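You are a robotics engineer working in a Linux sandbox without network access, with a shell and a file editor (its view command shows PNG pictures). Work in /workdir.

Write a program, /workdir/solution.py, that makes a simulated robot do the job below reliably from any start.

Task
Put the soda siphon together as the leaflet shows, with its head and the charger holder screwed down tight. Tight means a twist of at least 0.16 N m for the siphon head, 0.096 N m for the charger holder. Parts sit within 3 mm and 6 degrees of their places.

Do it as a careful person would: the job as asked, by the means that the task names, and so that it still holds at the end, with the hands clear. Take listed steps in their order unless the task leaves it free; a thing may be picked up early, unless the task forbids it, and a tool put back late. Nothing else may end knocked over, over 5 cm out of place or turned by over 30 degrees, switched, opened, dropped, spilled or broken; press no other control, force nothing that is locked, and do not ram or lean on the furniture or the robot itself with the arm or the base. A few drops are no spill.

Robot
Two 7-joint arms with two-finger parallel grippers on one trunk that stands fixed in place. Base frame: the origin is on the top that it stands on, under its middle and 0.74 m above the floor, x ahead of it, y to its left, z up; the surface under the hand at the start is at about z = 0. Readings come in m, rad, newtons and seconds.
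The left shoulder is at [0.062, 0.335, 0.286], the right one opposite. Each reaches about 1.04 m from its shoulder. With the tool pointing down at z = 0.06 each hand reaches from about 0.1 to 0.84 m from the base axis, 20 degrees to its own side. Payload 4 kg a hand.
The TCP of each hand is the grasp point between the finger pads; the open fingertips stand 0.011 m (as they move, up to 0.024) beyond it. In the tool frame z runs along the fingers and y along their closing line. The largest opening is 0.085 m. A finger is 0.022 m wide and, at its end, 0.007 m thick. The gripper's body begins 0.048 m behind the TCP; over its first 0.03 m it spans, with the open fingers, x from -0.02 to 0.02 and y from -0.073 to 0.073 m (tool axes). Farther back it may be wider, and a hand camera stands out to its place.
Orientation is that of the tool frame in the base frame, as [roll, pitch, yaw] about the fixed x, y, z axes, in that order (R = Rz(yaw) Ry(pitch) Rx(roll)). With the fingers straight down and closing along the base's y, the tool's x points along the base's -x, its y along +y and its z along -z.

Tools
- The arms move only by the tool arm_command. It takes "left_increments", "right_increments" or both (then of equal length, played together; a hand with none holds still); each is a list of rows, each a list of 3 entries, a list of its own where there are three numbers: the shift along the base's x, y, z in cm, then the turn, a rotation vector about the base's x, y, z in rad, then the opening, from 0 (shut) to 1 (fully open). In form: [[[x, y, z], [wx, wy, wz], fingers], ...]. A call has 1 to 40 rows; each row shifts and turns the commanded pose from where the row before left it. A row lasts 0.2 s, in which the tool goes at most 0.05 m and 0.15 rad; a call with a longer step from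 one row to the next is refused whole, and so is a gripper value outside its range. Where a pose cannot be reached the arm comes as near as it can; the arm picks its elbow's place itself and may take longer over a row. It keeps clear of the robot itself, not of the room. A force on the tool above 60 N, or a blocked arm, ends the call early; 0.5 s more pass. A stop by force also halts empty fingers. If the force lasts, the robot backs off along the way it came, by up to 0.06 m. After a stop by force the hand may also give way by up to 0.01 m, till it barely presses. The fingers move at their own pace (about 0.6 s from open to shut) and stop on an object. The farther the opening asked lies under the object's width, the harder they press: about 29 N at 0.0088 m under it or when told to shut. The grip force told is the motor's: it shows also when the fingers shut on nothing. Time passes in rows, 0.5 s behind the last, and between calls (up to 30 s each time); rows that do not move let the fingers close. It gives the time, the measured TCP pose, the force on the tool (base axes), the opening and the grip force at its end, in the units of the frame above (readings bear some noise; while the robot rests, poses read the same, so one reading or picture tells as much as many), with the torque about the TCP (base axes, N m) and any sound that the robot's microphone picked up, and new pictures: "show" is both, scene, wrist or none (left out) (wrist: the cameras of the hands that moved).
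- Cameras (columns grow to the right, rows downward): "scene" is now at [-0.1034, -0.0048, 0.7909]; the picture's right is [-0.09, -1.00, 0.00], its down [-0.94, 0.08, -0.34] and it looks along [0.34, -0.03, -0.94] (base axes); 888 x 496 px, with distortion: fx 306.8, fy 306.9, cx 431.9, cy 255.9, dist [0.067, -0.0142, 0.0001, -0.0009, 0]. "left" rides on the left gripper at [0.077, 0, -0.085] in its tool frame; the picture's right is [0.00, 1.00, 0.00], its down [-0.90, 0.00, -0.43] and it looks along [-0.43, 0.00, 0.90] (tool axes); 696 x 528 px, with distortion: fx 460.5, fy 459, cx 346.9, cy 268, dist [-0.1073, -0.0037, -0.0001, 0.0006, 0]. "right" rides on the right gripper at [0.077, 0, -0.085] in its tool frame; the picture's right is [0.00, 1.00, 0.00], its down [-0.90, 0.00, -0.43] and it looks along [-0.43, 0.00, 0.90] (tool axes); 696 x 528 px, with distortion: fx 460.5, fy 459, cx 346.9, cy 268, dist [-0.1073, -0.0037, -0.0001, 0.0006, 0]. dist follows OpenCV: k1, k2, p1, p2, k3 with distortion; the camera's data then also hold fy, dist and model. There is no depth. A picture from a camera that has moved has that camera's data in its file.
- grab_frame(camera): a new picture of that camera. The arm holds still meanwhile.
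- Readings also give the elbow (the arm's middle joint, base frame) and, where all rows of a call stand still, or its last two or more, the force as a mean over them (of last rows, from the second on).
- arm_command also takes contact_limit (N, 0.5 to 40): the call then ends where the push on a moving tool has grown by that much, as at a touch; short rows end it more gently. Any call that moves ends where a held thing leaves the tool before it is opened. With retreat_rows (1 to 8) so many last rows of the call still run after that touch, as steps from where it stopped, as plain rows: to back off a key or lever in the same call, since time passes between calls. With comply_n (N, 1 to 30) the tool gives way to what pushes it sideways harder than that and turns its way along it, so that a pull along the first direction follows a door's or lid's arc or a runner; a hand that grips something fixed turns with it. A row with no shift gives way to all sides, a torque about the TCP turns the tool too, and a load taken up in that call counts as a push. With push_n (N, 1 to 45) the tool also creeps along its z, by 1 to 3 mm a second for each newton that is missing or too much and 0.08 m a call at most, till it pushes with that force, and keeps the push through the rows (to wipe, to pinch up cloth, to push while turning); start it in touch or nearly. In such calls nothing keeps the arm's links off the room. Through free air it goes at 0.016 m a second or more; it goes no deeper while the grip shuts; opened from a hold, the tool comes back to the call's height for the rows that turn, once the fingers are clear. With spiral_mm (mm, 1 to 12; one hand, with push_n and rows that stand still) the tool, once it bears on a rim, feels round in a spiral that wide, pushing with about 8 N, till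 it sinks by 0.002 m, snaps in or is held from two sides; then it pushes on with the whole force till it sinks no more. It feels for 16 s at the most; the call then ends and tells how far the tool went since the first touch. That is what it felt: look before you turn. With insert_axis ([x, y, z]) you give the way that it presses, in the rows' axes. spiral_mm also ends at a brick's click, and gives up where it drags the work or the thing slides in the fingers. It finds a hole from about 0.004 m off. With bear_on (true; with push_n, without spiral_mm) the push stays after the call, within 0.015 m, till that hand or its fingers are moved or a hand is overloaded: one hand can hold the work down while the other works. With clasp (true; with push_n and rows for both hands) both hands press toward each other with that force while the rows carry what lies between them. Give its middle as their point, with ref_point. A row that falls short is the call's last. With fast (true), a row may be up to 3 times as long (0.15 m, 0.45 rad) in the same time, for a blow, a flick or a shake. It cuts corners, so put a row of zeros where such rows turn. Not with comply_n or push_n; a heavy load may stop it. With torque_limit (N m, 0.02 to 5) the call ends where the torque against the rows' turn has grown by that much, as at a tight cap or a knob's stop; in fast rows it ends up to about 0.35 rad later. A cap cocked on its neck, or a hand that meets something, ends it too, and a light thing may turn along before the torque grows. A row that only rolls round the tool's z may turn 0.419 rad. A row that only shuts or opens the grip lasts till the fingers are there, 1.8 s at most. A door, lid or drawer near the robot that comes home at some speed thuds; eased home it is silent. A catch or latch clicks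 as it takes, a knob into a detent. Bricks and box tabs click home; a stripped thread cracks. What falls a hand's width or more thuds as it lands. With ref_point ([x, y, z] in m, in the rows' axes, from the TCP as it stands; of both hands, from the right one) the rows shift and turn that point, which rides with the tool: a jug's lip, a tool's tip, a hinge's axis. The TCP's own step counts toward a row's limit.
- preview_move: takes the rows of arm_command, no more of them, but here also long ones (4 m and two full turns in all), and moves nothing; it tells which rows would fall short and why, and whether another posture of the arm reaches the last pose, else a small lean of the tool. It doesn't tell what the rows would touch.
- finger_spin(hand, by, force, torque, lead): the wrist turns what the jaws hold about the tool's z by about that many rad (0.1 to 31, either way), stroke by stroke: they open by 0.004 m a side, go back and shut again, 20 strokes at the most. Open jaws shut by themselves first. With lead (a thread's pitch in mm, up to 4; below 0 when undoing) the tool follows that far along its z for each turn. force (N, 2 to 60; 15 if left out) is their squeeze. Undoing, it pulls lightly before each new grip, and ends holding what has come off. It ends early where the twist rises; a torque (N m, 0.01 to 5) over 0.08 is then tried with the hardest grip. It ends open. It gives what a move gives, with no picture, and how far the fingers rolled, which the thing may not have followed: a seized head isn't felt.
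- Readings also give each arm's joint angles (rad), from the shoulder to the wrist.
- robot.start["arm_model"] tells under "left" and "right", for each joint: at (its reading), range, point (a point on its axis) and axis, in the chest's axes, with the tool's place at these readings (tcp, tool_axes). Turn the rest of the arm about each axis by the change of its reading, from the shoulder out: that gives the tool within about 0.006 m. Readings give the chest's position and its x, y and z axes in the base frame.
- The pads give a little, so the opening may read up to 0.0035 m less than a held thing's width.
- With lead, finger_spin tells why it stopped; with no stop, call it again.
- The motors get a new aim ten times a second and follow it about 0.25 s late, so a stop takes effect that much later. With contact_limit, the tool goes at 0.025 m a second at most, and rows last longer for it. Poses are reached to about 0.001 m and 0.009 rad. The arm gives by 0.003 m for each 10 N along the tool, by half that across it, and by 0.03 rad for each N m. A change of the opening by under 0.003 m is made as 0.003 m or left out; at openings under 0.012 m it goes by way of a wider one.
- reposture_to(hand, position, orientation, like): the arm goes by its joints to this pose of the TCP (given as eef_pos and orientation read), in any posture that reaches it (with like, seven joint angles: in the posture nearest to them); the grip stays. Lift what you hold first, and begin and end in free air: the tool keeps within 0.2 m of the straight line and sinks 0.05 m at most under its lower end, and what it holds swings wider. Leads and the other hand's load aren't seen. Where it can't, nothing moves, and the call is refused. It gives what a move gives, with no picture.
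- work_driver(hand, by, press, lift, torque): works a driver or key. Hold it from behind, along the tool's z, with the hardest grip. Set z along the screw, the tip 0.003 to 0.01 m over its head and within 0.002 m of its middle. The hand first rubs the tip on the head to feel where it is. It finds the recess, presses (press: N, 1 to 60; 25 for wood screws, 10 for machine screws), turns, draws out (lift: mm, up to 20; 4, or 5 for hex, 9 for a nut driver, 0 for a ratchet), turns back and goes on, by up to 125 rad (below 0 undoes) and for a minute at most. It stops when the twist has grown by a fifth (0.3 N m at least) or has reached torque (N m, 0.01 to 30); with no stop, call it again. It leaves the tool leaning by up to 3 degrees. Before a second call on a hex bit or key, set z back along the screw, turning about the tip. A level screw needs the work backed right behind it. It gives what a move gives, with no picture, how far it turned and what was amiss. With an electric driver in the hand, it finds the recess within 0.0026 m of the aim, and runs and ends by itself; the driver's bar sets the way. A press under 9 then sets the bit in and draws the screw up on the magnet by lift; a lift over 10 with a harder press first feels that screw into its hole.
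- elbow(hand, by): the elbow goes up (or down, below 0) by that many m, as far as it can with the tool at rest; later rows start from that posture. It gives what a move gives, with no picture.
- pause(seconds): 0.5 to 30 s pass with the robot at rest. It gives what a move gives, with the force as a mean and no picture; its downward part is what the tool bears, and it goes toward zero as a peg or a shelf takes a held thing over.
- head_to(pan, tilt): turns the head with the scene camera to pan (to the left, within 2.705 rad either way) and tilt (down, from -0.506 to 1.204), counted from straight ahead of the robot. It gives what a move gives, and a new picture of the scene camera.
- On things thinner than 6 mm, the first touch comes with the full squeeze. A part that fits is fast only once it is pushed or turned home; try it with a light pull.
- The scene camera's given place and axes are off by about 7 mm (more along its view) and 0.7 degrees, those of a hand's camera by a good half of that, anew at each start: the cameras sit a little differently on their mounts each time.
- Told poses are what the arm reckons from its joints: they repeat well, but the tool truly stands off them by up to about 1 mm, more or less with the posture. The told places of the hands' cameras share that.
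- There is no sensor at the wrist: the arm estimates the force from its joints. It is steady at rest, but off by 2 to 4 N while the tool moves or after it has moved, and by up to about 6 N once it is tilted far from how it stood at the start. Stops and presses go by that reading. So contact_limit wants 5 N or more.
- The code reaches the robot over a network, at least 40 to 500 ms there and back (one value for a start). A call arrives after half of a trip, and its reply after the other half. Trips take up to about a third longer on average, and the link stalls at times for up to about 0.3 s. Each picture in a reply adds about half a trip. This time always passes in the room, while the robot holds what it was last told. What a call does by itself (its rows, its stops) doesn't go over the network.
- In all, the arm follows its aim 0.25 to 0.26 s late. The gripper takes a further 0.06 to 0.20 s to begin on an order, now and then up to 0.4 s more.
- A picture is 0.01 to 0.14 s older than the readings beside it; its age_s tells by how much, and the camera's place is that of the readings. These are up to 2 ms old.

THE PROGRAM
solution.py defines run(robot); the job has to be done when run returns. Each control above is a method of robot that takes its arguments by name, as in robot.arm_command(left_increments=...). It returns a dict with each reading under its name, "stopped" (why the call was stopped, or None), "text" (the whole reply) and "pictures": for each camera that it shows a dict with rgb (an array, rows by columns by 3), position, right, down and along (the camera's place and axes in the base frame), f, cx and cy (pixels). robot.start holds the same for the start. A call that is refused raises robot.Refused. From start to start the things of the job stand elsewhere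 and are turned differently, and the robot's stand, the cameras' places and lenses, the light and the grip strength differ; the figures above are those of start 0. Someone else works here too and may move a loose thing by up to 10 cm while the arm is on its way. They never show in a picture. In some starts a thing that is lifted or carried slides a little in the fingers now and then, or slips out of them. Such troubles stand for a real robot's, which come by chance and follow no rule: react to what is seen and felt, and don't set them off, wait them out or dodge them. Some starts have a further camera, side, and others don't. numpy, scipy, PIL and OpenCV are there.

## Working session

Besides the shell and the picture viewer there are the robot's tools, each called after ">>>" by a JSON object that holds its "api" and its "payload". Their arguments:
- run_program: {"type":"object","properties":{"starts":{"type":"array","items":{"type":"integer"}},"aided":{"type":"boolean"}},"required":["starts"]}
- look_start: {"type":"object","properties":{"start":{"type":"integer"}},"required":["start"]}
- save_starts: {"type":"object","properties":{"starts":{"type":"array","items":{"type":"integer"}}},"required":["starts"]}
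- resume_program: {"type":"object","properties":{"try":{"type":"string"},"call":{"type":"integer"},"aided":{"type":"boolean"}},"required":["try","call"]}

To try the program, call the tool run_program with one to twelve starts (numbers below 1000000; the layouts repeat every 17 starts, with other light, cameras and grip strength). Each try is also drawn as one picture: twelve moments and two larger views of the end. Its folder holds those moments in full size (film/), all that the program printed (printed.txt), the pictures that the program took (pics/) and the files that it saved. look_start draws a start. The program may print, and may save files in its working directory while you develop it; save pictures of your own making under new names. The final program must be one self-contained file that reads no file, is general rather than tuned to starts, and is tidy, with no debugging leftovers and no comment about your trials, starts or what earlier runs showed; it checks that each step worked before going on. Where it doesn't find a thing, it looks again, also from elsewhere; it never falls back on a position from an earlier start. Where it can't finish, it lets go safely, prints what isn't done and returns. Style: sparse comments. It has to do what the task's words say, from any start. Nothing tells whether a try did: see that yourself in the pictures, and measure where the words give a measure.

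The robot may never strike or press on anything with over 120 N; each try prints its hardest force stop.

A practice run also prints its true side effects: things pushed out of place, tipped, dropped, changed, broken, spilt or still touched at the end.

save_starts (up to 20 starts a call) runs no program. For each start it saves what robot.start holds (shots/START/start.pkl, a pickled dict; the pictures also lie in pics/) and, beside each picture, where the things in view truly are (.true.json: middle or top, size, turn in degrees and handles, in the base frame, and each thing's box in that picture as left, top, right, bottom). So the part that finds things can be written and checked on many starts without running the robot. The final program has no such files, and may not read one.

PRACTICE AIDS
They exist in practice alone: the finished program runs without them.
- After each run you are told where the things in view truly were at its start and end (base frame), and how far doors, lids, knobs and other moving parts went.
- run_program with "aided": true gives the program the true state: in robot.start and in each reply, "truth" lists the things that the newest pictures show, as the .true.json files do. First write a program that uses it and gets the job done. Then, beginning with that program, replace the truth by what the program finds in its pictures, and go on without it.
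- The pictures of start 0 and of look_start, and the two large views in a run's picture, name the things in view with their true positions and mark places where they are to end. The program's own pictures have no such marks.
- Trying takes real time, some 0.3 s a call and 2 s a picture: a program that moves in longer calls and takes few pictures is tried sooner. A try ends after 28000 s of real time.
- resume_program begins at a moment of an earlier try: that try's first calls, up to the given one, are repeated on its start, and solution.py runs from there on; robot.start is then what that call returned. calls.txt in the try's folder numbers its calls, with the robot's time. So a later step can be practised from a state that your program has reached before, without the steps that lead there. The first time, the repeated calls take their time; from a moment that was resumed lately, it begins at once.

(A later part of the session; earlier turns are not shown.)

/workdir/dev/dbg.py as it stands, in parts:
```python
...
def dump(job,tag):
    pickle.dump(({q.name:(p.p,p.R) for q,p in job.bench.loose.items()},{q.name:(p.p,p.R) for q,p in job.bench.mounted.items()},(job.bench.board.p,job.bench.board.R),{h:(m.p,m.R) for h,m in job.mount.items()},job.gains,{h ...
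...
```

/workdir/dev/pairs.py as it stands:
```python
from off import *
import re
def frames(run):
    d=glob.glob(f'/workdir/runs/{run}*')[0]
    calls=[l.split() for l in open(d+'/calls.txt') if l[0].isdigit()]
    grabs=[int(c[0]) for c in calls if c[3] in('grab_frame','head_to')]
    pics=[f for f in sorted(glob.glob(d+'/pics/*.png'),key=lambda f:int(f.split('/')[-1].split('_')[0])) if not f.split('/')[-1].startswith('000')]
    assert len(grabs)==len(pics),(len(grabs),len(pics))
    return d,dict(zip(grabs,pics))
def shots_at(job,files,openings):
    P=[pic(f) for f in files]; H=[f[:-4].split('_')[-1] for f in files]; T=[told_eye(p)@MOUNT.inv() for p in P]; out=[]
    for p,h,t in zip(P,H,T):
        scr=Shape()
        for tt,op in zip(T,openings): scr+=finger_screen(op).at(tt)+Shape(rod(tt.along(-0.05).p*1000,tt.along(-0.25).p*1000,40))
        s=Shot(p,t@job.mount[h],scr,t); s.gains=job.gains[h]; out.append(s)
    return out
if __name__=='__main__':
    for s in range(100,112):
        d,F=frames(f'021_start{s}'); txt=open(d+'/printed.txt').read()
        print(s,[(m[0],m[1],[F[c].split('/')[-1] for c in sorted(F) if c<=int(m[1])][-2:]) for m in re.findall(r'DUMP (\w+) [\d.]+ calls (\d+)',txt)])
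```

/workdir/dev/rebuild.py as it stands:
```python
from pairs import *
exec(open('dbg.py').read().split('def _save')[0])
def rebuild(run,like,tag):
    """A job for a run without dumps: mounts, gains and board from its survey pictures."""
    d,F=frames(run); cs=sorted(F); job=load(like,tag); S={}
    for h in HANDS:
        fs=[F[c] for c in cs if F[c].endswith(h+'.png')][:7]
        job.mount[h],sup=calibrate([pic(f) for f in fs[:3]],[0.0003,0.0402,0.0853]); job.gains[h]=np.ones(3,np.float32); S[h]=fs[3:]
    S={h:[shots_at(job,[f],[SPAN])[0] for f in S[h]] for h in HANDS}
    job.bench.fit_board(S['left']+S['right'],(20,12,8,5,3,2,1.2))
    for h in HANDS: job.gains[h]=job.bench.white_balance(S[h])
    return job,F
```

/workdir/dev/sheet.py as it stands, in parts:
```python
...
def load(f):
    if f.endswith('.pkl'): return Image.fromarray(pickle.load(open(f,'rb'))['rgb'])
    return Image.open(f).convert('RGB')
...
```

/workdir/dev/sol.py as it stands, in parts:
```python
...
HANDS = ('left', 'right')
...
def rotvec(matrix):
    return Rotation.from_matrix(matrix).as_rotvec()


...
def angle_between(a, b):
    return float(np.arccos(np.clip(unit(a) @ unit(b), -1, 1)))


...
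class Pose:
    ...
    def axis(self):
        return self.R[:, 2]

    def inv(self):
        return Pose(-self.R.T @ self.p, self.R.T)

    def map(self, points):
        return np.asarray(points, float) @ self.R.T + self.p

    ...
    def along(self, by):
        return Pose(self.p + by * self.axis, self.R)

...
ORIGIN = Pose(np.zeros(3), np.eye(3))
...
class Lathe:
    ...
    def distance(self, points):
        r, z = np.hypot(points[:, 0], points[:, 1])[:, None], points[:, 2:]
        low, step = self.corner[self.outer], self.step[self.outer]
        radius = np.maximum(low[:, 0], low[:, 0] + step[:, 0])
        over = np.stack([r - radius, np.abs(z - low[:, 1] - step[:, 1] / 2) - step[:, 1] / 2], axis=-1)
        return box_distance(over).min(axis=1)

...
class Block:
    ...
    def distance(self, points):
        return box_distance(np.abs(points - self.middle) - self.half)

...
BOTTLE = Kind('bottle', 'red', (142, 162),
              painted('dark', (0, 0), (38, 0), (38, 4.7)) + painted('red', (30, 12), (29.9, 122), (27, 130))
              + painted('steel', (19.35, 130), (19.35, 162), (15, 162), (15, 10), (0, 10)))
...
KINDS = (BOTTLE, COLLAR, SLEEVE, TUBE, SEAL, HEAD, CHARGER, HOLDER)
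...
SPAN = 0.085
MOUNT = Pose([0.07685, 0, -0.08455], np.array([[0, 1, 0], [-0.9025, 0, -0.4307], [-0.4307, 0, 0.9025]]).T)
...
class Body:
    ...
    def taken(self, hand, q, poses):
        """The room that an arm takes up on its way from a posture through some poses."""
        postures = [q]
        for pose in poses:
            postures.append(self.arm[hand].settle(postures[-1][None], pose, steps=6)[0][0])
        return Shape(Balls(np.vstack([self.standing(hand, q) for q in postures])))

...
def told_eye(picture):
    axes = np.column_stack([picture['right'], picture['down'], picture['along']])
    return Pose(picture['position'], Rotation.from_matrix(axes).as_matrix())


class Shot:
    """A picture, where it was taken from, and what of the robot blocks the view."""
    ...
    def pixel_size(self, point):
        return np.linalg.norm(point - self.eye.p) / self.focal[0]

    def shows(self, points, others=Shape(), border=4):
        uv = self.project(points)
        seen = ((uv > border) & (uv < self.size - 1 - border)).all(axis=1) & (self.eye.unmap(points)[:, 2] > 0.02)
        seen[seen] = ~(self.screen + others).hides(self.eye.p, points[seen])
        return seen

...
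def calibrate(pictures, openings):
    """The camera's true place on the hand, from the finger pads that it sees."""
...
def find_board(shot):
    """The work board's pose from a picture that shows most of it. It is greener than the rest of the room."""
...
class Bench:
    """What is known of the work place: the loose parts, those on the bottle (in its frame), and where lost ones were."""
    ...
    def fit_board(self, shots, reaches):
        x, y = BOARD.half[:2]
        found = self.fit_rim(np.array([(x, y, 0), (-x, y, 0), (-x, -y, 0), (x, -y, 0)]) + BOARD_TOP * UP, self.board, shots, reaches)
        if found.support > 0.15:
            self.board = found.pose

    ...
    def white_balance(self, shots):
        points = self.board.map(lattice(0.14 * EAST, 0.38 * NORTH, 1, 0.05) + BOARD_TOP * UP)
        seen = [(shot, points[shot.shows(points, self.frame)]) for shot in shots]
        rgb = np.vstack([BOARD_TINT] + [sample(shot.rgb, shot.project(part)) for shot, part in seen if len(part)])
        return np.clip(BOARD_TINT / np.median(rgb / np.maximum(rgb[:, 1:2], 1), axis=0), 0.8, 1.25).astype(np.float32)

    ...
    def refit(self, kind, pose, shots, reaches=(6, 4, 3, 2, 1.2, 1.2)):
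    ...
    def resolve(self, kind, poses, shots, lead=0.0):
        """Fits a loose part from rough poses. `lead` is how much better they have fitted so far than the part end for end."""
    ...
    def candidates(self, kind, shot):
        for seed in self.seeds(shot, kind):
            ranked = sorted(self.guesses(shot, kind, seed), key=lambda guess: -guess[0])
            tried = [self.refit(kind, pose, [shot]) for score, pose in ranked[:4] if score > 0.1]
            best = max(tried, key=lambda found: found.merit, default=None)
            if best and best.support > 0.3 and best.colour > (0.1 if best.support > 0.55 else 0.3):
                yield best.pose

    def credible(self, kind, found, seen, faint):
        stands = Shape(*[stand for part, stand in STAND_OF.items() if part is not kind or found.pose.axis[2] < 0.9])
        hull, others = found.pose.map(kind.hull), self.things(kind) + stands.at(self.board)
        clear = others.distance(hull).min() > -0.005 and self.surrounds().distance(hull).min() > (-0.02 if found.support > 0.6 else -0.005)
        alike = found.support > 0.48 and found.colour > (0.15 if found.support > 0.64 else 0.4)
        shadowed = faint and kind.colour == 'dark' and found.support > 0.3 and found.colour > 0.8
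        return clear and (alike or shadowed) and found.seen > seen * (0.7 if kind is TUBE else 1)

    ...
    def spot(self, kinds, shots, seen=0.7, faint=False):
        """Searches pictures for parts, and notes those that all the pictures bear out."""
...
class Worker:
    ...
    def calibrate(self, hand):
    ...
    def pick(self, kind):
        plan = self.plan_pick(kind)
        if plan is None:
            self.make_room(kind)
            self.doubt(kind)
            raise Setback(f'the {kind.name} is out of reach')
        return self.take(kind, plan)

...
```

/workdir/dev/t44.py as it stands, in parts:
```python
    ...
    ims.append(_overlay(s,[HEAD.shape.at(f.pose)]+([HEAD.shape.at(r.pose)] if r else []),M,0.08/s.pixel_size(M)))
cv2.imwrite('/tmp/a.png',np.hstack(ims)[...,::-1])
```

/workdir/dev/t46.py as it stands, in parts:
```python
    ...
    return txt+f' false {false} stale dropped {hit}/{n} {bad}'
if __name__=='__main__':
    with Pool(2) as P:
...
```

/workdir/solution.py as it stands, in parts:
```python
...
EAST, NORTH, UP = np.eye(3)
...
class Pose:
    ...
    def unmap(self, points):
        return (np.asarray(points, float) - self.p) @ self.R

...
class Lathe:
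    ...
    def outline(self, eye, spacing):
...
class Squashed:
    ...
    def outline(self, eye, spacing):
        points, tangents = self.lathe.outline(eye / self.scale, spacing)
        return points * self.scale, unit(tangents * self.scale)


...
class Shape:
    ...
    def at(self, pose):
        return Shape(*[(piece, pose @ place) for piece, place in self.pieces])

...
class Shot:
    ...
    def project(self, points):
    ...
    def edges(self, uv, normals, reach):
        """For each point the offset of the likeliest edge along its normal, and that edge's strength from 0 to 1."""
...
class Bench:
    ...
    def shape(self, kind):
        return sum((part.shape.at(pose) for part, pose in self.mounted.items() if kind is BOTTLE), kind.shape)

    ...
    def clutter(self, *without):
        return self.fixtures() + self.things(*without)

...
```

```bash
cd /workdir/dev && cat > t50.py <<'EOF'
from rebuild import *
run=sys.argv[1]
d,F=frames(run); cs=sorted(F)
job=load('032_start146','seal')
B=job.bench=Bench(ORIGIN,job.body.frame)
p=pic(F[1]); s=Shot(p,told_eye(p)); B.board=find_board(s); B.fit_board([s],(8,5,3,2))
S={}
for h in HANDS:
    fs=[F[c] for c in cs if F[c].endswith(h+'.png')][:7]
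    job.mount[h],sup=calibrate([pic(f) for f in fs[:3]],[0.0003,0.0402,0.0853]); job.gains[h]=np.ones(3,np.float32); S[h]=fs[3:]; print(h,sup,job.mount[h].p,np.degrees(rotvec(MOUNT.R.T@job.mount[h].R)))
S={h:[shots_at(job,[f],[SPAN])[0] for f in S[h]] for h in HANDS}
B.fit_board(S['left']+S['right'],(20,12,8,5,3,2,1.2))
for h in HANDS:
    job.gains[h]=B.white_balance(S[h])
    for s in S[h]: s.gains=job.gains[h]
print(B.board.p,job.gains)
B.spot(KINDS,S['left']+S['right'])
print({k.name:(p.map(k.body.middle).round(3).tolist(),p.axis.round(3).tolist()) for k,p in B.loose.items()})
def brief(f): return f'sup {f.support:.2f} col {f.colour:.2f} seen {f.seen:.2f} p {f.pose.p} ax {f.pose.axis}'
pose=B.loose.get(BOTTLE)
for c in cs:
    if 44<=c<=62 or 262<=c<=284:
        s=shots_at(job,[F[c]],[SPAN])[0]
        if pose is not None:
            print(c,F[c][-13:],'refit',brief(B.refit(BOTTLE,pose,[s])))
        old=B.loose.pop(BOTTLE,None)
        for q in B.candidates(BOTTLE,s):
            f=B.resolve(BOTTLE,[q],[s]); print('   ',c,'cand',brief(f),B.credible(BOTTLE,f,0.7,False))
        if old is not None: B.loose[BOTTLE]=old
EOF
time python3 t50.py 046_start257
```

```text
left 0.6850105952149408 [ 0.075  0.005 -0.083] [ 0.229 -0.111  0.086]
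right 0.726271075771238 [ 0.079 -0.    -0.09 ] [ 0.17  -0.452 -0.431]
[ 0.357 -0.079 -0.   ] {'left': array([0.971, 1.   , 1.005], dtype=float32), 'right': array([0.969, 1.   , 1.008], dtype=float32)}
{'bottle': ([0.124, -0.188, 0.081], [0.005, 0.002, 1.0]), 'head': ([0.289, -0.299, 0.035], [0.393, -0.92, 0.0]), 'tube': ([0.337, 0.181, 0.091], [-0.006, 0.001, 1.0]), 'seal': ([0.187, 0.14, 0.011], [-0.332, 0.001, 0.943]), 'charger': ([0.311, -0.389, 0.042], [-0.001, 0.002, 1.0]), 'collar': ([0.287, 0.065, 0.015], [-0.001, 0.003, 1.0]), 'sleeve': ([0.302, 0.279, 0.034], [-0.002, 0.001, 1.0]), 'holder': ([0.165, -0.088, 0.019], [-0.319, -0.948, -0.013])}
44 054_right.png refit sup 0.46 col 0.73 seen 1.00 p [ 0.124 -0.187  0.   ] ax [ 0.004 -0.005  1.   ]
    44 cand sup 0.46 col 0.73 seen 1.00 p [ 0.124 -0.186  0.   ] ax [ 0.004 -0.005  1.   ] False
    44 cand sup 0.46 col 0.73 seen 1.00 p [ 0.124 -0.186  0.   ] ax [ 0.004 -0.005  1.   ] False
47 058_right.png refit sup 0.00 col 0.00 seen 0.00 p [ 0.124 -0.188  0.   ] ax [0.005 0.002 1.   ]
    47 cand sup 0.35 col 0.44 seen 0.24 p [ 0.489 -0.506  0.018] ax [-0.156  0.181  0.971] False
50 062_right.png refit sup 0.60 col 0.64 seen 1.00 p [ 0.125 -0.187  0.   ] ax [0.003 0.001 1.   ]
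    50 cand sup 0.61 col 0.64 seen 1.00 p [ 0.125 -0.187  0.   ] ax [0.003 0.001 1.   ] True
    50 cand sup 0.60 col 0.64 seen 1.00 p [ 0.124 -0.187  0.   ] ax [0.003 0.001 1.   ] True
    50 cand sup 0.60 col 0.64 seen 1.00 p [ 0.125 -0.187  0.   ] ax [0.003 0.001 1.   ] True
53 066_right.png refit sup 0.44 col 0.69 seen 1.00 p [ 0.124 -0.188  0.   ] ax [0.005 0.001 1.   ]
    53 cand sup 0.44 col 0.69 seen 1.00 p [ 0.124 -0.188  0.   ] ax [0.005 0.    1.   ] False
    53 cand sup 0.44 col 0.69 seen 1.00 p [ 0.124 -0.188  0.   ] ax [0.006 0.001 1.   ] False
56 069_right.png refit sup 0.48 col 0.73 seen 1.00 p [ 0.125 -0.186  0.   ] ax [ 0.004 -0.005  1.   ]
    56 cand sup 0.48 col 0.73 seen 1.00 p [ 0.125 -0.186  0.   ] ax [ 0.004 -0.005  1.   ] False
    56 cand sup 0.47 col 0.73 seen 1.00 p [ 0.125 -0.186  0.   ] ax [ 0.004 -0.006  1.   ] False
59 073_right.png refit sup 0.63 col 0.65 seen 1.00 p [ 0.125 -0.188  0.   ] ax [0.003 0.002 1.   ]
    59 cand sup 0.63 col 0.65 seen 1.00 p [ 0.125 -0.188  0.   ] ax [0.003 0.002 1.   ] True
    59 cand sup 0.62 col 0.66 seen 1.00 p [ 0.125 -0.188  0.   ] ax [0.003 0.002 1.   ] True
    59 cand sup 0.63 col 0.66 seen 1.00 p [ 0.125 -0.188  0.   ] ax [0.003 0.002 1.   ] True
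62 077_right.png refit sup 0.83 col 0.96 seen 0.33 p [ 0.124 -0.187  0.   ] ax [-0.001 -0.     1.   ]
    62 cand sup 0.83 col 0.96 seen 0.33 p [ 0.124 -0.187  0.   ] ax [-0.001 -0.     1.   ] False
262 /301_left.png refit sup 0.00 col 0.00 seen 0.00 p [ 0.124 -0.188  0.   ] ax [0.005 0.002 1.   ]
265 /304_left.png refit sup 0.47 col 0.62 seen 1.00 p [ 0.124 -0.187  0.   ] ax [ 0.005 -0.004  1.   ]
    265 cand sup 0.47 col 0.63 seen 1.00 p [ 0.124 -0.187  0.   ] ax [ 0.005 -0.003  1.   ] False
    265 cand sup 0.46 col 0.63 seen 1.00 p [ 0.124 -0.187  0.   ] ax [ 0.005 -0.003  1.   ] False
268 /307_left.png refit sup 0.61 col 0.72 seen 1.00 p [ 0.125 -0.188  0.   ] ax [0.    0.001 1.   ]
    268 cand sup 0.61 col 0.72 seen 1.00 p [ 0.125 -0.188  0.   ] ax [0.001 0.001 1.   ] True
    268 cand sup 0.61 col 0.72 seen 1.00 p [ 0.125 -0.188  0.   ] ax [0.    0.001 1.   ] True
    268 cand sup 0.61 col 0.72 seen 1.00 p [ 0.125 -0.188  0.   ] ax [0.001 0.001 1.   ] True
271 /310_left.png refit sup 0.48 col 0.65 seen 1.00 p [ 0.124 -0.187  0.   ] ax [ 0.005 -0.004  1.   ]
    271 cand sup 0.48 col 0.65 seen 1.00 p [ 0.124 -0.187  0.   ] ax [ 0.005 -0.004  1.   ] True
    271 cand sup 0.48 col 0.64 seen 1.00 p [ 0.124 -0.187  0.   ] ax [ 0.005 -0.004  1.   ] True
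274 /313_left.png refit sup 0.47 col 0.64 seen 1.00 p [ 0.124 -0.187  0.   ] ax [ 0.005 -0.     1.   ]
    274 cand sup 0.48 col 0.64 seen 1.00 p [ 0.124 -0.187  0.   ] ax [ 0.005 -0.001  1.   ] False
    274 cand sup 0.48 col 0.64 seen 1.00 p [ 0.124 -0.187  0.   ] ax [ 0.005 -0.     1.   ] False
277 /316_left.png refit sup 0.58 col 0.67 seen 1.00 p [ 0.125 -0.188  0.   ] ax [0.001 0.001 1.   ]
    277 cand sup 0.59 col 0.68 seen 1.00 p [ 0.125 -0.188  0.   ] ax [0.001 0.001 1.   ] True
    277 cand sup 0.59 col 0.69 seen 1.00 p [ 0.125 -0.188  0.   ] ax [0.001 0.001 1.   ] True
280 /320_left.png refit sup 0.50 col 0.66 seen 1.00 p [ 0.124 -0.187  0.   ] ax [ 0.005 -0.003  1.   ]
    280 cand sup 0.49 col 0.66 seen 1.00 p [ 0.124 -0.187  0.   ] ax [ 0.005 -0.004  1.   ] True
    280 cand sup 0.50 col 0.66 seen 1.00 p [ 0.124 -0.187  0.   ] ax [ 0.005 -0.004  1.   ] True
282 /322_left.png refit sup 0.49 col 0.71 seen 1.00 p [ 0.124 -0.187  0.   ] ax [ 0.005 -0.003  1.   ]
    282 cand sup 0.49 col 0.70 seen 1.00 p [ 0.124 -0.187  0.   ] ax [ 0.005 -0.002  1.   ] True
    282 cand sup 0.49 col 0.71 seen 1.00 p [ 0.124 -0.187  0.   ] ax [ 0.006 -0.003  1.   ] True
    282 cand sup 0.49 col 0.70 seen 1.00 p [ 0.124 -0.187  0.   ] ax [ 0.006 -0.002  1.   ] True
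real	0m51.625s
user	0m52.845s
sys	0m1.669s
```

```bash
cd /workdir/dev && sed -n '732,810p' ../solution.py && cat > t51.py <<'EOF'
from rebuild import *
def survey(run):
    d,F=frames(run); cs=sorted(F)
    job=load('032_start146','seal')
    B=job.bench=Bench(ORIGIN,job.body.frame)
    p=pic(F[1]); s=Shot(p,told_eye(p)); B.board=find_board(s); B.fit_board([s],(8,5,3,2))
    S={}
    for h in HANDS:
        fs=[F[c] for c in cs if F[c].endswith(h+'.png')][:7]
        job.mount[h],sup=calibrate([pic(f) for f in fs[:3]],[0.0003,0.0402,0.0853]); job.gains[h]=np.ones(3,np.float32); S[h]=fs[3:]
    last=[c for c in cs if F[c]==S['right'][-1]][0]
    S={h:[shots_at(job,[f],[SPAN])[0] for f in S[h]] for h in HANDS}
    B.fit_board(S['left']+S['right'],(20,12,8,5,3,2,1.2))
    for h in HANDS:
        job.gains[h]=B.white_balance(S[h])
        for s in S[h]: s.gains=job.gains[h]
    return job,F,S['left']+S['right'],last
if __name__=='__main__':
    job,F,S,last=survey('046_start257'); B=job.bench; ims=[]
    for c in (44,53,50,282):
        s=shots_at(job,[F[c]],[SPAN])[0]
        f=B.refit(BOTTLE,Pose([0.124,-0.187,0],np.eye(3)),[s])
        P,uv,n,_=s.outline(BOTTLE.shape.at(f.pose),f.pose.map(BOTTLE.body.middle),B.clutter(BOTTLE))
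        off,st=s.edges(uv,n,1.2); L=f.pose.unmap(P); key=np.c_[np.hypot(L[:,0],L[:,1]),L[:,2]].round(4)*1000
        print(c,f.support,[(tuple(k.round(1)),int((key==k).all(1).sum()),round(float(st[(key==k).all(1)].mean()),2)) for k in np.unique(key,axis=0) if (key==k).all(1).sum()>3])
        m=s.project(f.pose.map(0.12*UP)[None])[0].astype(int); im=cv2.resize(s.rgb[m[1]-90:m[1]+90,m[0]-90:m[0]+90].astype(np.uint8)[...,::-1],None,fx=2.7,fy=2.7,interpolation=cv2.INTER_CUBIC)
        for u,w in zip(uv,st): cv2.circle(im,tuple(((u-m+90.5)*2.7).astype(int).tolist()),1,(0,255,0) if w>0.5 else (255,128,0),-1)
        ims.append(im)
    cv2.imwrite('/tmp/a.png',np.hstack(ims))
EOF
python3 t51.py | sed 's/np.float64//g'
```

```text
        return seen

    def outline(self, shape, middle, others=Shape(), pixels=4):
        """Visible outline points of a shape, their pixels and normals, and the share of the outline in view."""
        points, tangents = shape.outline(self.eye.p, pixels * self.pixel_size(middle))
        apart = np.unique(np.round(self.project(points) / (0.6 * pixels)) @ [1, 1e5], return_index=True)[1]
        seen = self.shows(points[apart], others)
        points, tangents = points[apart][seen], tangents[apart][seen]
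        uv = self.project(points)
        normals = unit(self.project(points + 1e-4 * tangents) - uv)[:, ::-1] * [1, -1]
        return points, uv, normals, seen.mean() if len(seen) else 0.0

    def edges(self, uv, normals, reach):
        """For each point the offset of the likeliest edge along its normal, and that edge's strength from 0 to 1."""
        steps = np.arange(-np.ceil(2 * reach) - 2, np.ceil(2 * reach) + 2.1, 0.5)
        line = uv[:, None] + steps[:, None] * normals[:, None]
        side = (normals[:, ::-1] * [1, -1])[:, None]
        tones = sum(sample(self.tones, line + k * side) for k in (-1.2, 0, 1.2)) / 3
        slope = np.linalg.norm(tones[:, 2:] - tones[:, :-2], axis=-1)
        before, at, after = slope[:, :-2], slope[:, 1:-1], slope[:, 2:]
        strength = at ** 2 / (at ** 2 + (3 + 0.04 * tones[:, 2:-2, 0]) ** 2) * ((at > before) & (at >= after))
        offset = steps[2:-2] + 0.25 * (before - after) / np.minimum(before - 2 * at + after, -1e-6) * (strength > 0)
        best = (strength * np.exp(-0.5 * (offset / reach) ** 2)).argmax(axis=1)
        return offset[np.arange(len(uv)), best], strength[np.arange(len(uv)), best]


class Fit:
    """A pose, how well the pictures bear it out (0 to 1), and the share of the outline that was in view."""

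    def __init__(self, pose, support=0.0, seen=0.0, slip=()):
        self.pose, self.support, self.seen, self.slip = pose, support, seen, slip
        self.colour = self.lead = 0.0

    @property
    def merit(self):
        return self.support + 0.2 * self.colour + 0.2 * min(self.seen, 0.8) - 0.1


def nudged(pose, pivot, twist):
    return pose.turned(turn(twist[3:6]), pivot).shifted(twist[:3])


def fit(shapes, pose, middle, shots, prior=None, others=Shape(), reaches=(5, 3, 2, 1.2, 1.2), play=0.0003):
    """Moves a shape (or one shape per shot) till its outline lies on edges. Each camera may be off by `play`."""
    shapes = shapes if isinstance(shapes, list) else [shapes] * len(shots)
    slip, support, seen = np.zeros((len(shots), 2)), 0.0, 0.0
    for reach in reaches:
        pivot = pose.map(middle)
        rows, misses, weights, seen = [], [], [], 0.0
        for i, (shot, shape) in enumerate(zip(shots, shapes)):
            points, uv, normals, share = shot.outline(shape.at(pose), pivot, others)
            if len(points) < 6:
                continue
            seen = max(seen, share)
            offset, strength = shot.edges(uv + slip[i], normals, reach)
            pull = np.stack([((shot.project(points + 1e-5 * axis) - uv) * normals).sum(axis=1) / 1e-5 for axis in np.eye(3)], axis=1)
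            row = np.zeros((len(points), 6 + slip.size))
            row[:, :3], row[:, 3:6], row[:, 6 + 2 * i:8 + 2 * i] = pull, np.cross(points - pivot, pull), normals
            rows.append(row)
            misses.append(offset)
            weights.append(np.c_[strength, np.full(len(points), min(1, 60 / len(points)))])
        if not rows:
            return Fit(pose)
        A, miss, (strength, thinning) = np.vstack(rows), np.concatenate(misses), np.vstack(weights).T
        firm = np.repeat(np.array([shot.pixel_size(pivot) for shot in shots]) / (play if len(shots) > 1 else 1e-6), 2)
        B, b = np.diag(np.r_[np.full(3, 100.0), np.full(3, 4.0), firm]), np.r_[np.zeros(6), -firm * slip.ravel()]
        if prior is not None:
            now = prior(pose)
            change = np.stack([(prior(nudged(pose, pivot, 1e-5 * axis)) - now) / 1e-5 for axis in np.eye(6)], axis=1)
            B, b = np.vstack([B, np.c_[change, np.zeros((len(now), slip.size))]]), np.r_[b, -now]
        step = np.zeros(A.shape[1])
        for scale in (1.0, 0.6, 0.4, 0.4):
            weight = 4 * strength * thinning / (1 + ((miss - A @ step) / (scale * reach)) ** 2) ** 2
            step = np.linalg.solve(A.T @ (weight[:, None] * A) + B.T @ B, A.T @ (weight * miss) + B.T @ b)
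        pose, slip = nudged(pose, pivot, step), slip + step[6:].reshape(-1, 2)
        support = float(np.mean(strength * np.exp(-0.5 * (miss - A @ step) ** 2)))
    return Fit(pose, support, seen, slip)


44 0.46192900033956397 [(((15.0), (10.0)), 33, 0.04), (((15.0), (162.0)), 33, 0.96), (((19.3), (162.0)), 33, 0.97), (((19.4), (162.0)), 10, 0.97), (((27.0), (130.0)), 60, 0.9), (((29.9), (122.0)), 66, 0.9)]
53 0.439855749084349 [(((15.0), (10.0)), 34, 0.15), (((15.0), (162.0)), 34, 0.96), (((19.4), (162.0)), 41, 0.97), (((27.0), (130.0)), 61, 0.91), (((29.9), (122.0)), 68, 0.9)]
50 0.6006476694378835 [(((15.0), (10.0)), 23, 0.19), (((15.0), (162.0)), 33, 0.98), (((19.4), (130.0)), 4, 0.97), (((19.4), (162.0)), 40, 0.97), (((27.0), (130.0)), 60, 0.9), (((29.9), (122.0)), 64, 0.93), (((38.0), (4.7)), 30, 0.92)]
282 0.48986345040023077 [(((15.0), (10.0)), 45, 0.06), (((15.0), (162.0)), 45, 0.95), (((19.4), (162.0)), 57, 0.97), (((27.0), (130.0)), 81, 0.87), (((29.9), (122.0)), 90, 0.88)]
```

View /tmp/a.png

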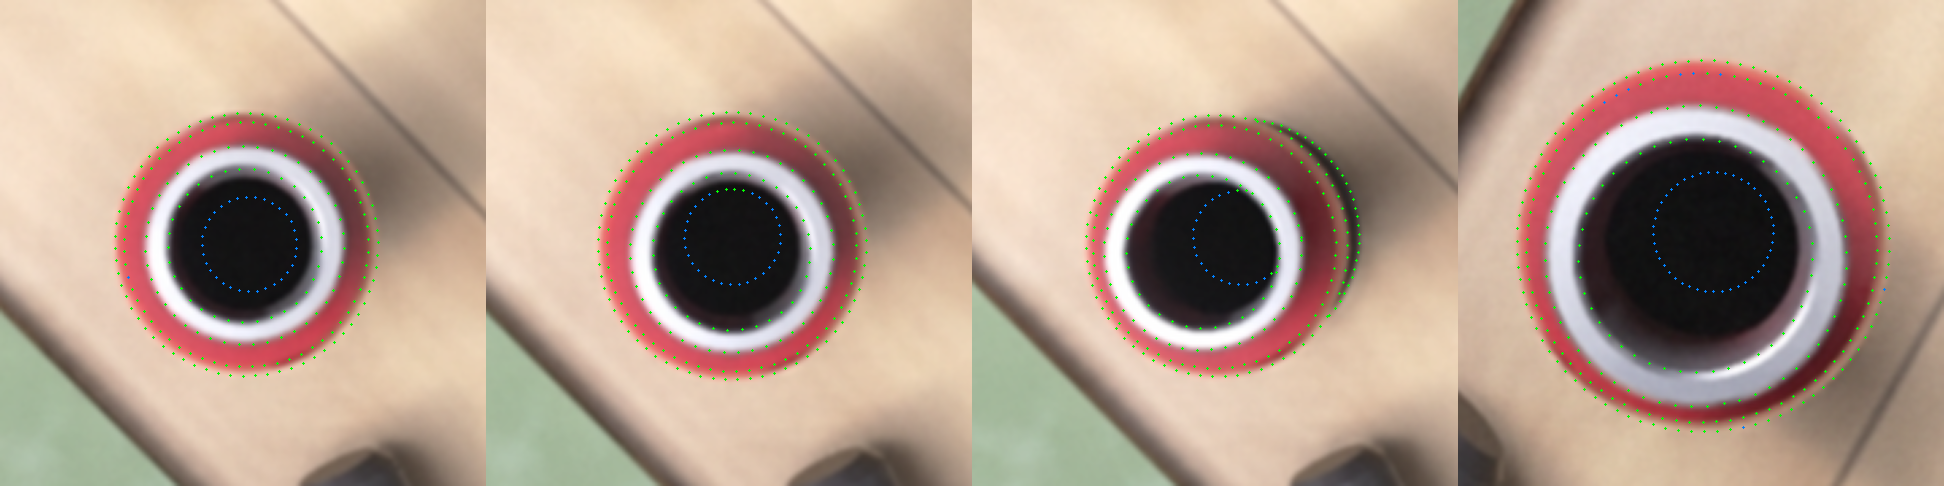

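```bash
cd /workdir/dev && cat > t52.py <<'EOF'
from t51 import *
from multiprocessing import Pool
def one(run):
    job,F,S,last=survey(run); B=job.bench; B.spot(KINDS,S); out=[]
    state={k.name:(p.p,p.R) for k,p in B.loose.items()}
    return run,dict(board=(B.board.p,B.board.R),loose=state,mount={h:(m.p,m.R) for h,m in job.mount.items()},gains=job.gains,last=last,F=F)
if __name__=='__main__':
    runs=[r.split('/')[-1] for r in sorted(glob.glob('/workdir/runs/04[56]_*'))]
    with Pool(2) as P: R=dict(P.map(one,runs))
    pickle.dump(R,open('surveys.pkl','wb'))
    for r,v in R.items(): print(r,len(v['loose']),[k.name for k in KINDS if k.name not in v['loose']],v['loose'].get('bottle',[None])[0])
EOF
time python3 t52.py
```

```text
045_start231 8 [] [0.304 0.066 0.009]
045_start232 8 [] [ 0.112 -0.061  0.   ]
045_start234 8 [] [ 0.112 -0.229  0.005]
045_start240 8 [] [ 0.125 -0.186  0.001]
045_start241 8 [] [0.249 0.018 0.009]
045_start242 8 [] [0.3   0.028 0.009]
045_start243 8 [] [ 0.21  -0.358  0.009]
045_start244 8 [] [0.24  0.043 0.009]
045_start245 8 [] [0.19  0.042 0.008]
045_start246 8 [] [0.205 0.223 0.009]
045_start247 8 [] [0.251 0.042 0.009]
045_start248 8 [] [0.304 0.067 0.009]
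046_start249 8 [] [ 0.114 -0.061  0.   ]
046_start250 8 [] [ 0.07  -0.195  0.   ]
046_start251 8 [] [ 0.111 -0.23   0.005]
046_start252 8 [] [ 0.17  -0.047  0.006]
046_start253 8 [] [ 0.246 -0.112  0.009]
046_start254 8 [] [0.224 0.185 0.009]
046_start255 8 [] [0.238 0.035 0.009]
046_start256 8 [] [0.234 0.03  0.009]
046_start257 8 [] [ 0.124 -0.188  0.   ]
046_start258 8 [] [0.25  0.018 0.009]
046_start259 8 [] [0.3   0.028 0.009]
046_start260 8 [] [ 0.211 -0.357  0.009]
real	6m30.072s
user	12m36.102s
sys	0m3.545s
```

```bash
cd /workdir/dev && cat > t53.py <<'EOF'
from t51 import *
from multiprocessing import Pool
R=pickle.load(open('surveys.pkl','rb'))
def restore(run):
    v=R[run]; job=load('032_start146','seal'); B=job.bench=Bench(Pose(*v['board']),job.body.frame)
    B.loose={K[k]:Pose(*p) for k,p in v['loose'].items()}; B.lead={k:0.05 for k in KINDS}
    job.mount={h:Pose(*m) for h,m in v['mount'].items()}; job.gains=v['gains']
    return job,v['F'],v['last']
def one(run):
    job,F,last=restore(run); B=job.bench; out=[]
    for c in sorted(F):
        if c<8 or 'scene' in F[c]: continue
        s=shots_at(job,[F[c]],[SPAN])[0]
        for k,p in B.loose.items():
            m=p.map(k.body.middle)
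            if not s.shows(m[None],border=30)[0]: continue
            uv=s.project(m[None])[0]
            if abs(uv[0]-347)>130: continue
            f=B.refit(k,p,[s]); back=s.eye.p-m
            out.append((run,k.name,c,F[c],f.support,f.colour,f.seen,np.linalg.norm(f.pose.map(k.body.middle)-m),np.linalg.norm(back),np.degrees(angle_between(back,UP)),p.axis[2],B.credible(k,f,0.3,True)))
    return out
if __name__=='__main__':
    with Pool(2) as P: O=sum(P.map(one,list(R)),[])
    pickle.dump(O,open('t53.pkl','wb'))
EOF
time python3 t53.py; cat > t54.py <<'EOF'
import pickle,numpy as np,collections
O=pickle.load(open('t53.pkl','rb')); G=collections.defaultdict(list)
for o in O: G[o[0],o[1]].append(o)
S=collections.defaultdict(list)
for (r,k),L in G.items():
    good=[o[2] for o in L if o[4]>0.5 and o[7]<0.004 and o[6]>0.7 and o[11]]
    if good: S[k]+=[o for o in L if o[2]<=max(good) and o[6]>0.7]
for k,L in S.items():
    s=np.array([o[4] for o in L]); print(k,len(L),np.percentile(s,[0,2,5,10,25,50]).round(2),'not credible',sum(not o[11] for o in L))
    for o in sorted(L,key=lambda o:o[4])[:7]: print('    ',o[0],o[2],o[3].split('/')[-1],'sup %.2f col %.2f seen %.2f moved %.3f dist %.2f slant %.0f az %.2f'%o[4:11],o[11])
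EOF
python3 t54.py
```

```text
bottle 840 [0.22 0.29 0.31 0.34 0.44 0.55] not credible 265
     045_start231 463 510_left.png sup 0.22 col 0.77 seen 1.00 moved 0.003 dist 0.28 slant 17 az 1.00 False
     045_start247 438 482_right.png sup 0.22 col 0.64 seen 1.00 moved 0.001 dist 0.28 slant 15 az 1.00 False
     045_start247 279 314_right.png sup 0.22 col 0.68 seen 1.00 moved 0.002 dist 0.24 slant 18 az 1.00 False
     046_start256 261 299_right.png sup 0.24 col 0.66 seen 1.00 moved 0.002 dist 0.24 slant 19 az 1.00 False
     045_start231 461 508_left.png sup 0.25 col 0.75 seen 1.00 moved 0.003 dist 0.28 slant 17 az 1.00 False
     045_start244 256 294_right.png sup 0.26 col 0.68 seen 1.00 moved 0.001 dist 0.24 slant 18 az 1.00 False
     045_start248 436 483_left.png sup 0.26 col 0.63 seen 1.00 moved 0.003 dist 0.28 slant 15 az 1.00 False
tube 91 [0.2  0.26 0.43 0.6  0.64 0.7 ] not credible 7
     046_start251 135 161_right.png sup 0.20 col 0.02 seen 0.85 moved 0.009 dist 0.58 slant 69 az 1.00 False
     046_start254 101 120_right.png sup 0.22 col 0.00 seen 0.72 moved 0.006 dist 0.50 slant 60 az 1.00 False
     046_start251 139 165_right.png sup 0.27 col 0.05 seen 0.87 moved 0.012 dist 0.58 slant 69 az 1.00 False
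     045_start246 60 073_left.png sup 0.36 col 0.42 seen 0.82 moved 0.002 dist 0.25 slant 23 az 1.00 False
     046_start257 373 416_right.png sup 0.42 col 0.29 seen 0.85 moved 0.009 dist 0.51 slant 65 az 1.00 False
     046_start257 369 412_right.png sup 0.45 col 0.32 seen 0.75 moved 0.008 dist 0.51 slant 65 az 1.00 False
     046_start251 124 149_right.png sup 0.48 col 0.41 seen 1.00 moved 0.013 dist 0.58 slant 69 az 1.00 False
collar 136 [0.06 0.13 0.53 0.63 0.72 0.76] not credible 6
     046_start260 50 063_right.png sup 0.06 col 0.00 seen 1.00 moved 0.004 dist 0.36 slant 43 az 1.00 False
     046_start254 68 083_left.png sup 0.09 col 0.44 seen 1.00 moved 0.001 dist 0.13 slant 62 az 1.00 False
     045_start243 50 062_right.png sup 0.12 col 0.01 seen 1.00 moved 0.005 dist 0.36 slant 42 az 1.00 False
     045_start234 68 083_right.png sup 0.14 col 0.49 seen 1.00 moved 0.002 dist 0.14 slant 22 az 1.00 False
     046_start260 57 071_right.png sup 0.42 col 0.40 seen 1.00 moved 0.002 dist 0.41 slant 41 az 1.00 False
     046_start252 25 030_right.png sup 0.42 col 0.37 seen 0.88 moved 0.001 dist 0.42 slant 22 az 1.00 False
     045_start246 80 096_left.png sup 0.51 col 1.00 seen 1.00 moved 0.001 dist 0.17 slant 3 az 1.00 True
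sleeve 119 [0.17 0.54 0.59 0.62 0.69 0.73] not credible 1
     046_start252 57 069_right.png sup 0.17 col 0.45 seen 1.00 moved 0.007 dist 0.44 slant 38 az 1.00 False
     046_start260 19 023_left.png sup 0.49 col 0.89 seen 1.00 moved 0.002 dist 0.40 slant 23 az 1.00 True
     046_start260 103 125_right.png sup 0.53 col 0.88 seen 1.00 moved 0.002 dist 0.18 slant 54 az 1.00 True
     045_start243 102 122_right.png sup 0.56 col 0.90 seen 1.00 moved 0.002 dist 0.18 slant 53 az 1.00 True
     046_start255 16 019_left.png sup 0.57 col 0.81 seen 1.00 moved 0.001 dist 0.41 slant 28 az 0.12 True
     045_start234 136 161_left.png sup 0.59 col 0.85 seen 1.00 moved 0.001 dist 0.17 slant 61 az 1.00 True
     046_start260 101 123_right.png sup 0.59 col 0.84 seen 1.00 moved 0.002 dist 0.23 slant 39 az 1.00 True
seal 340 [0.13 0.2  0.31 0.4  0.69 0.78] not credible 60
     045_start234 162 189_right.png sup 0.13 col 0.00 seen 1.00 moved 0.006 dist 0.46 slant 45 az 1.00 False
     046_start259 125 147_left.png sup 0.15 col 0.00 seen 1.00 moved 0.003 dist 0.53 slant 27 az 1.00 False
     045_start248 142 166_left.png sup 0.15 col 0.00 seen 1.00 moved 0.006 dist 0.45 slant 42 az 1.00 False
     045_start234 158 185_right.png sup 0.17 col 0.00 seen 1.00 moved 0.005 dist 0.46 slant 45 az 1.00 False
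     045_start234 170 198_right.png sup 0.18 col 0.00 seen 1.00 moved 0.006 dist 0.46 slant 45 az 1.00 False
     046_start259 139 162_left.png sup 0.19 col 0.09 seen 1.00 moved 0.001 dist 0.49 slant 29 az 1.00 False
     045_start234 204 235_left.png sup 0.19 col 0.00 seen 1.00 moved 0.004 dist 0.35 slant 40 az 1.00 False
charger 382 [0.05 0.15 0.23 0.3  0.57 0.9 ] not credible 87
     046_start257 510 557_left.png sup 0.05 col 0.00 seen 0.81 moved 0.021 dist 0.48 slant 79 az 1.00 False
     045_start234 157 184_left.png sup 0.06 col 0.00 seen 0.90 moved 0.013 dist 0.38 slant 57 az 1.00 False
     045_start234 154 181_left.png sup 0.08 col 0.00 seen 0.90 moved 0.017 dist 0.38 slant 56 az 1.00 False
     046_start257 512 560_left.png sup 0.10 col 0.00 seen 0.78 moved 0.011 dist 0.47 slant 88 az 1.00 False
     046_start251 134 160_left.png sup 0.14 col 0.65 seen 0.83 moved 0.007 dist 0.36 slant 64 az 1.00 False
     046_start254 208 237_left.png sup 0.14 col 0.25 seen 0.93 moved 0.009 dist 0.48 slant 59 az 1.00 False
     045_start234 115 138_left.png sup 0.14 col 0.00 seen 0.73 moved 0.009 dist 0.47 slant 62 az 1.00 False
head 446 [0.12 0.17 0.23 0.28 0.42 0.56] not credible 145
     046_start252 203 232_left.png sup 0.12 col 0.04 seen 1.00 moved 0.004 dist 0.49 slant 65 az -0.24 False
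     045_start234 175 204_left.png sup 0.13 col 0.65 seen 0.93 moved 0.003 dist 0.44 slant 48 az -0.11 False
     046_start252 200 229_left.png sup 0.14 col 0.08 seen 1.00 moved 0.006 dist 0.49 slant 65 az -0.24 False
     045_start245 208 236_left.png sup 0.16 col 0.72 seen 1.00 moved 0.000 dist 0.37 slant 56 az -0.00 False
     045_start245 214 242_left.png sup 0.16 col 0.46 seen 1.00 moved 0.001 dist 0.36 slant 58 az -0.00 False
     045_start245 72 087_left.png sup 0.16 col 0.57 seen 1.00 moved 0.004 dist 0.38 slant 50 az -0.00 False
     045_start248 119 141_left.png sup 0.16 col 0.48 seen 1.00 moved 0.002 dist 0.46 slant 52 az -0.07 False
holder 550 [0.01 0.05 0.14 0.24 0.42 0.64] not credible 152
     045_start246 288 326_left.png sup 0.01 col 0.00 seen 1.00 moved 0.003 dist 0.37 slant 85 az -0.00 False
     046_start250 230 262_left.png sup 0.01 col 0.69 seen 1.00 moved 0.003 dist 0.49 slant 55 az -0.02 False
     046_start251 259 295_left.png sup 0.01 col 0.00 seen 0.76 moved 0.004 dist 0.45 slant 87 az -0.01 False
     046_start251 257 293_left.png sup 0.03 col 0.00 seen 0.99 moved 0.002 dist 0.46 slant 78 az -0.01 False
     045_start248 113 135_left.png sup 0.04 col 0.15 seen 1.00 moved 0.002 dist 0.43 slant 44 az -0.00 False
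     046_start250 233 265_left.png sup 0.04 col 0.76 seen 1.00 moved 0.015 dist 0.48 slant 56 az -0.02 False
     045_start246 377 421_left.png sup 0.05 col 0.89 seen 1.00 moved 0.014 dist 0.52 slant 56 az -0.00 False
real	4m57.198s
user	8m22.825s
sys	0m48.304s
```

```bash
cd /workdir/dev && cat > t55.py <<'EOF'
from t53 import *
import collections
def looks(run):
    """(kind, call, file) of the looks before a part's first pick."""
    v=R[run]; F=v['F']; seq=''.join(l.split()[3][0] for l in open(f'/workdir/runs/{run}/calls.txt')); out=[]; taken=set()
    for m in re.finditer('(?=rgagaaaag)',seq):
        cs=(m.start()+2,m.start()+4); t=told_eye(pic(F[cs[1]]))@MOUNT.inv()
        d={k:K[k].shape.at(Pose(*p)).distance(t.along(0.025).p[None])[0] for k,p in v['loose'].items() if k not in taken}
        if d and min(d.values())<0.012:
            k=min(d,key=d.get); taken.add(k); out+=[(k,c,F[c]) for c in cs]
    return out
def one(run):
    job,F,last=restore(run); B=job.bench; out=[]; L=looks(run)
    for i,(k,c,f) in enumerate(L):
        k=K[k]; s=shots_at(job,[f],[SPAN if i%2==0 else min(SPAN,2*k.radius+0.02)])[0]; p=B.loose[k]; m=p.map(k.body.middle)
        r=B.resolve(k,[p],[s],0.05); back=s.eye.p-m
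        out.append((run,k.name,c,f,r.support,r.colour,r.seen,np.linalg.norm(r.pose.map(k.body.middle)-m),np.linalg.norm(back),np.degrees(angle_between(back,UP)),p.axis[2],B.credible(k,r,0.3,True)))
        if i%2: B.loose.pop(k)
    return out
if __name__=='__main__':
    with Pool(2) as P: O=sum(P.map(one,list(R)),[])
    pickle.dump(O,open('t55.pkl','wb'))
    for k in K:
        L=[o for o in O if o[1]==k]; s=np.array([o[4] for o in L]); print(k,len(L),np.percentile(s,[0,5,10,25,50]).round(2),'colour',np.percentile([o[5] for o in L],[0,5,25]).round(2),'not credible',sum(not o[11] for o in L))
        for o in sorted(L,key=lambda o:o[4])[:4]: print('    ',o[0],o[2],o[3].split('/')[-1],'sup %.2f col %.2f seen %.2f moved %.3f dist %.2f slant %.0f az %.2f'%o[4:11],o[11])
EOF
time python3 t55.py
```

```text
Traceback (most recent call last):
  File "/workdir/dev/t55.py", line 24, in <module>
    L=[o for o in O if o[1]==k]; s=np.array([o[4] for o in L]); print(k,len(L),np.percentile(s,[0,5,10,25,50]).round(2),'colour',np.percentile([o[5] for o in L],[0,5,25]).round(2),'not credible',sum(not o[11] for o in L))
                                                                               ~~~~~~~~~~~~~^^^^^^^^^^^^^^^^^^
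IndexError: index -1 is out of bounds for axis 0 with size 0

real	0m2.202s
user	0m3.357s
sys	0m0.235s
```

```bash
cd /workdir/dev && sed -i 's/distance(t.along(0.025).p\[None\])\[0\]/distance(t.p+np.arange(0.03,0.13,0.01)[:,None]*t.axis).min()/' t55.py && time python3 t55.py
```

```text
bottle 28 [0.49 0.51 0.58 0.65 0.69] colour [0.66 0.68 0.73] not credible 0
     046_start257 282 322_left.png sup 0.49 col 0.71 seen 1.00 moved 0.001 dist 0.24 slant 2 az 1.00 True
     046_start257 280 320_left.png sup 0.50 col 0.66 seen 1.00 moved 0.001 dist 0.31 slant 1 az 1.00 True
     046_start255 334 375_left.png sup 0.53 col 0.77 seen 0.54 moved 0.001 dist 0.19 slant 83 az 1.00 True
     046_start254 40 048_left.png sup 0.61 col 0.82 seen 1.00 moved 0.001 dist 0.31 slant 8 az 1.00 True
collar 48 [0.51 0.6  0.64 0.72 0.76] colour [0.52 0.61 0.71] not credible 0
     045_start246 80 096_left.png sup 0.51 col 1.00 seen 1.00 moved 0.001 dist 0.17 slant 3 az 1.00 True
     045_start241 42 051_right.png sup 0.58 col 0.67 seen 1.00 moved 0.002 dist 0.17 slant 28 az 1.00 True
     045_start246 78 094_left.png sup 0.59 col 1.00 seen 1.00 moved 0.001 dist 0.24 slant 2 az 1.00 True
     045_start232 57 070_right.png sup 0.63 col 0.94 seen 1.00 moved 0.001 dist 0.17 slant 50 az 0.98 True
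sleeve 40 [0.53 0.59 0.59 0.64 0.69] colour [0.45 0.51 0.76] not credible 0
     046_start260 103 125_right.png sup 0.53 col 0.88 seen 1.00 moved 0.002 dist 0.18 slant 54 az 1.00 True
     045_start243 102 122_right.png sup 0.56 col 0.90 seen 1.00 moved 0.002 dist 0.18 slant 53 az 1.00 True
     045_start234 136 161_left.png sup 0.59 col 0.85 seen 1.00 moved 0.001 dist 0.17 slant 61 az 1.00 True
     046_start260 101 123_right.png sup 0.59 col 0.84 seen 1.00 moved 0.002 dist 0.23 slant 39 az 1.00 True
tube 48 [0.57 0.63 0.65 0.69 0.74] colour [0.69 0.77 0.82] not credible 0
     046_start255 133 158_left.png sup 0.57 col 0.84 seen 0.88 moved 0.001 dist 0.31 slant 13 az 1.00 True
     046_start258 130 154_left.png sup 0.60 col 0.82 seen 0.88 moved 0.001 dist 0.31 slant 14 az 1.00 True
     045_start246 155 179_left.png sup 0.62 col 0.83 seen 0.90 moved 0.000 dist 0.31 slant 14 az 1.00 True
     046_start256 122 144_left.png sup 0.64 col 0.82 seen 0.88 moved 0.001 dist 0.31 slant 14 az 1.00 True
seal 42 [0.65 0.68 0.71 0.74 0.77] colour [0.92 0.98 1.  ] not credible 1
     046_start253 159 185_left.png sup 0.65 col 0.99 seen 1.00 moved 0.000 dist 0.17 slant 69 az 1.00 True
     045_start240 192 222_left.png sup 0.66 col 1.00 seen 1.00 moved 0.001 dist 0.16 slant 51 az 0.94 True
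     046_start256 161 188_left.png sup 0.68 col 1.00 seen 1.00 moved 0.001 dist 0.17 slant 28 az 0.91 True
     045_start240 190 220_left.png sup 0.70 col 1.00 seen 1.00 moved 0.001 dist 0.22 slant 36 az 0.94 True
head 48 [0.54 0.55 0.57 0.59 0.62] colour [0.73 0.77 0.87] not credible 0
     045_start242 213 244_left.png sup 0.54 col 0.96 seen 1.00 moved 0.001 dist 0.25 slant 24 az 0.00 True
     045_start242 215 246_left.png sup 0.55 col 0.98 seen 1.00 moved 0.001 dist 0.18 slant 33 az 0.00 True
     045_start245 231 260_right.png sup 0.55 col 0.94 seen 1.00 moved 0.001 dist 0.17 slant 19 az -0.00 True
     045_start243 223 254_left.png sup 0.55 col 0.91 seen 1.00 moved 0.001 dist 0.17 slant 19 az 0.01 True
charger 48 [0.76 0.79 0.81 0.88 0.94] colour [0.86 0.89 0.92] not credible 0
     046_start259 293 331_right.png sup 0.76 col 0.92 seen 1.00 moved 0.001 dist 0.19 slant 25 az 1.00 True
     046_start260 306 348_right.png sup 0.77 col 0.91 seen 1.00 moved 0.001 dist 0.25 slant 18 az 1.00 True
     045_start244 296 337_right.png sup 0.78 col 0.94 seen 1.00 moved 0.001 dist 0.25 slant 18 az 1.00 True
     046_start259 291 329_right.png sup 0.80 col 0.86 seen 1.00 moved 0.001 dist 0.26 slant 18 az 1.00 True
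holder 46 [0.24 0.35 0.55 0.62 0.67] colour [0.58 0.6  0.73] not credible 3
     045_start247 359 398_right.png sup 0.24 col 0.65 seen 1.00 moved 0.004 dist 0.16 slant 45 az -0.01 False
     045_start247 357 396_right.png sup 0.29 col 0.58 seen 1.00 moved 0.001 dist 0.21 slant 31 az -0.01 False
     046_start253 329 371_right.png sup 0.29 col 0.88 seen 1.00 moved 0.005 dist 0.17 slant 49 az -0.01 False
     045_start244 341 384_right.png sup 0.52 col 0.98 seen 1.00 moved 0.001 dist 0.16 slant 44 az -0.00 True
real	0m30.331s
user	0m56.723s
sys	0m2.718s
```

```bash
cd /workdir/dev && cat > t56.py <<'EOF'
from t53 import *
O=pickle.load(open('t55.pkl','rb'))
def crop(run,kind,c,at=None,half=0.045):
    job,F,_=restore(run); B=job.bench; k=K[kind]; s=shots_at(job,[F[c]],[SPAN])[0]
    f=B.resolve(k,[B.loose[k]],[s],0.05); mid=f.pose.map(k.body.middle if at is None else at*UP)
    P,uv,n,_=s.outline(k.shape.at(f.pose),mid,B.clutter(k)); off,st=s.edges(uv,n,1.2); st=st*np.exp(-0.5*off**2)
    m=s.project(mid[None])[0]; z=240/(half/s.pixel_size(mid)); M=np.array([[z,0,240-z*m[0]],[0,z,240-z*m[1]]])
    im=cv2.warpAffine(s.rgb.astype(np.uint8)[...,::-1].copy(),M,(480,480),flags=cv2.INTER_CUBIC)
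    for u,w in zip(uv,st): cv2.circle(im,tuple(np.round((u-m)*z+240).astype(int).tolist()),1,(0,255,0) if w>0.5 else (255,128,0),-1)
    cv2.putText(im,f'{run[-3:]} {c} {f.support:.2f} {f.colour:.2f}',(5,15),0,0.5,(0,255,255)); return im
if __name__=='__main__':
    side=sorted([o for o in O if o[1]=='bottle'],key=lambda o:-o[9]); print([(o[0][-3:],o[2],round(o[9])) for o in side])
    ims=[crop(o[0],'bottle',o[2],0.128) for o in side[0:16:4]]+[crop('045_start246','collar',80),crop('045_start247','holder',357),crop('045_start247','holder',359),crop('046_start253','holder',329)]
    cv2.imwrite('/tmp/a.png',np.vstack([np.hstack(ims[:4]),np.hstack(ims[4:])]))
EOF
python3 t56.py
```

```text
[('255', 334, 83), ('255', 332, 71), ('251', 41, 45), ('250', 42, 45), ('234', 42, 45), ('240', 54, 37), ('246', 42, 37), ('260', 42, 37), ('243', 42, 36), ('250', 40, 35), ('251', 39, 35), ('234', 40, 33), ('245', 42, 32), ('246', 40, 28), ('240', 52, 28), ('260', 40, 28), ('243', 40, 27), ('245', 40, 24), ('249', 38, 19), ('232', 38, 19), ('249', 36, 15), ('232', 36, 14), ('252', 42, 11), ('254', 42, 10), ('252', 40, 9), ('254', 40, 8), ('257', 282, 2), ('257', 280, 1)]
```

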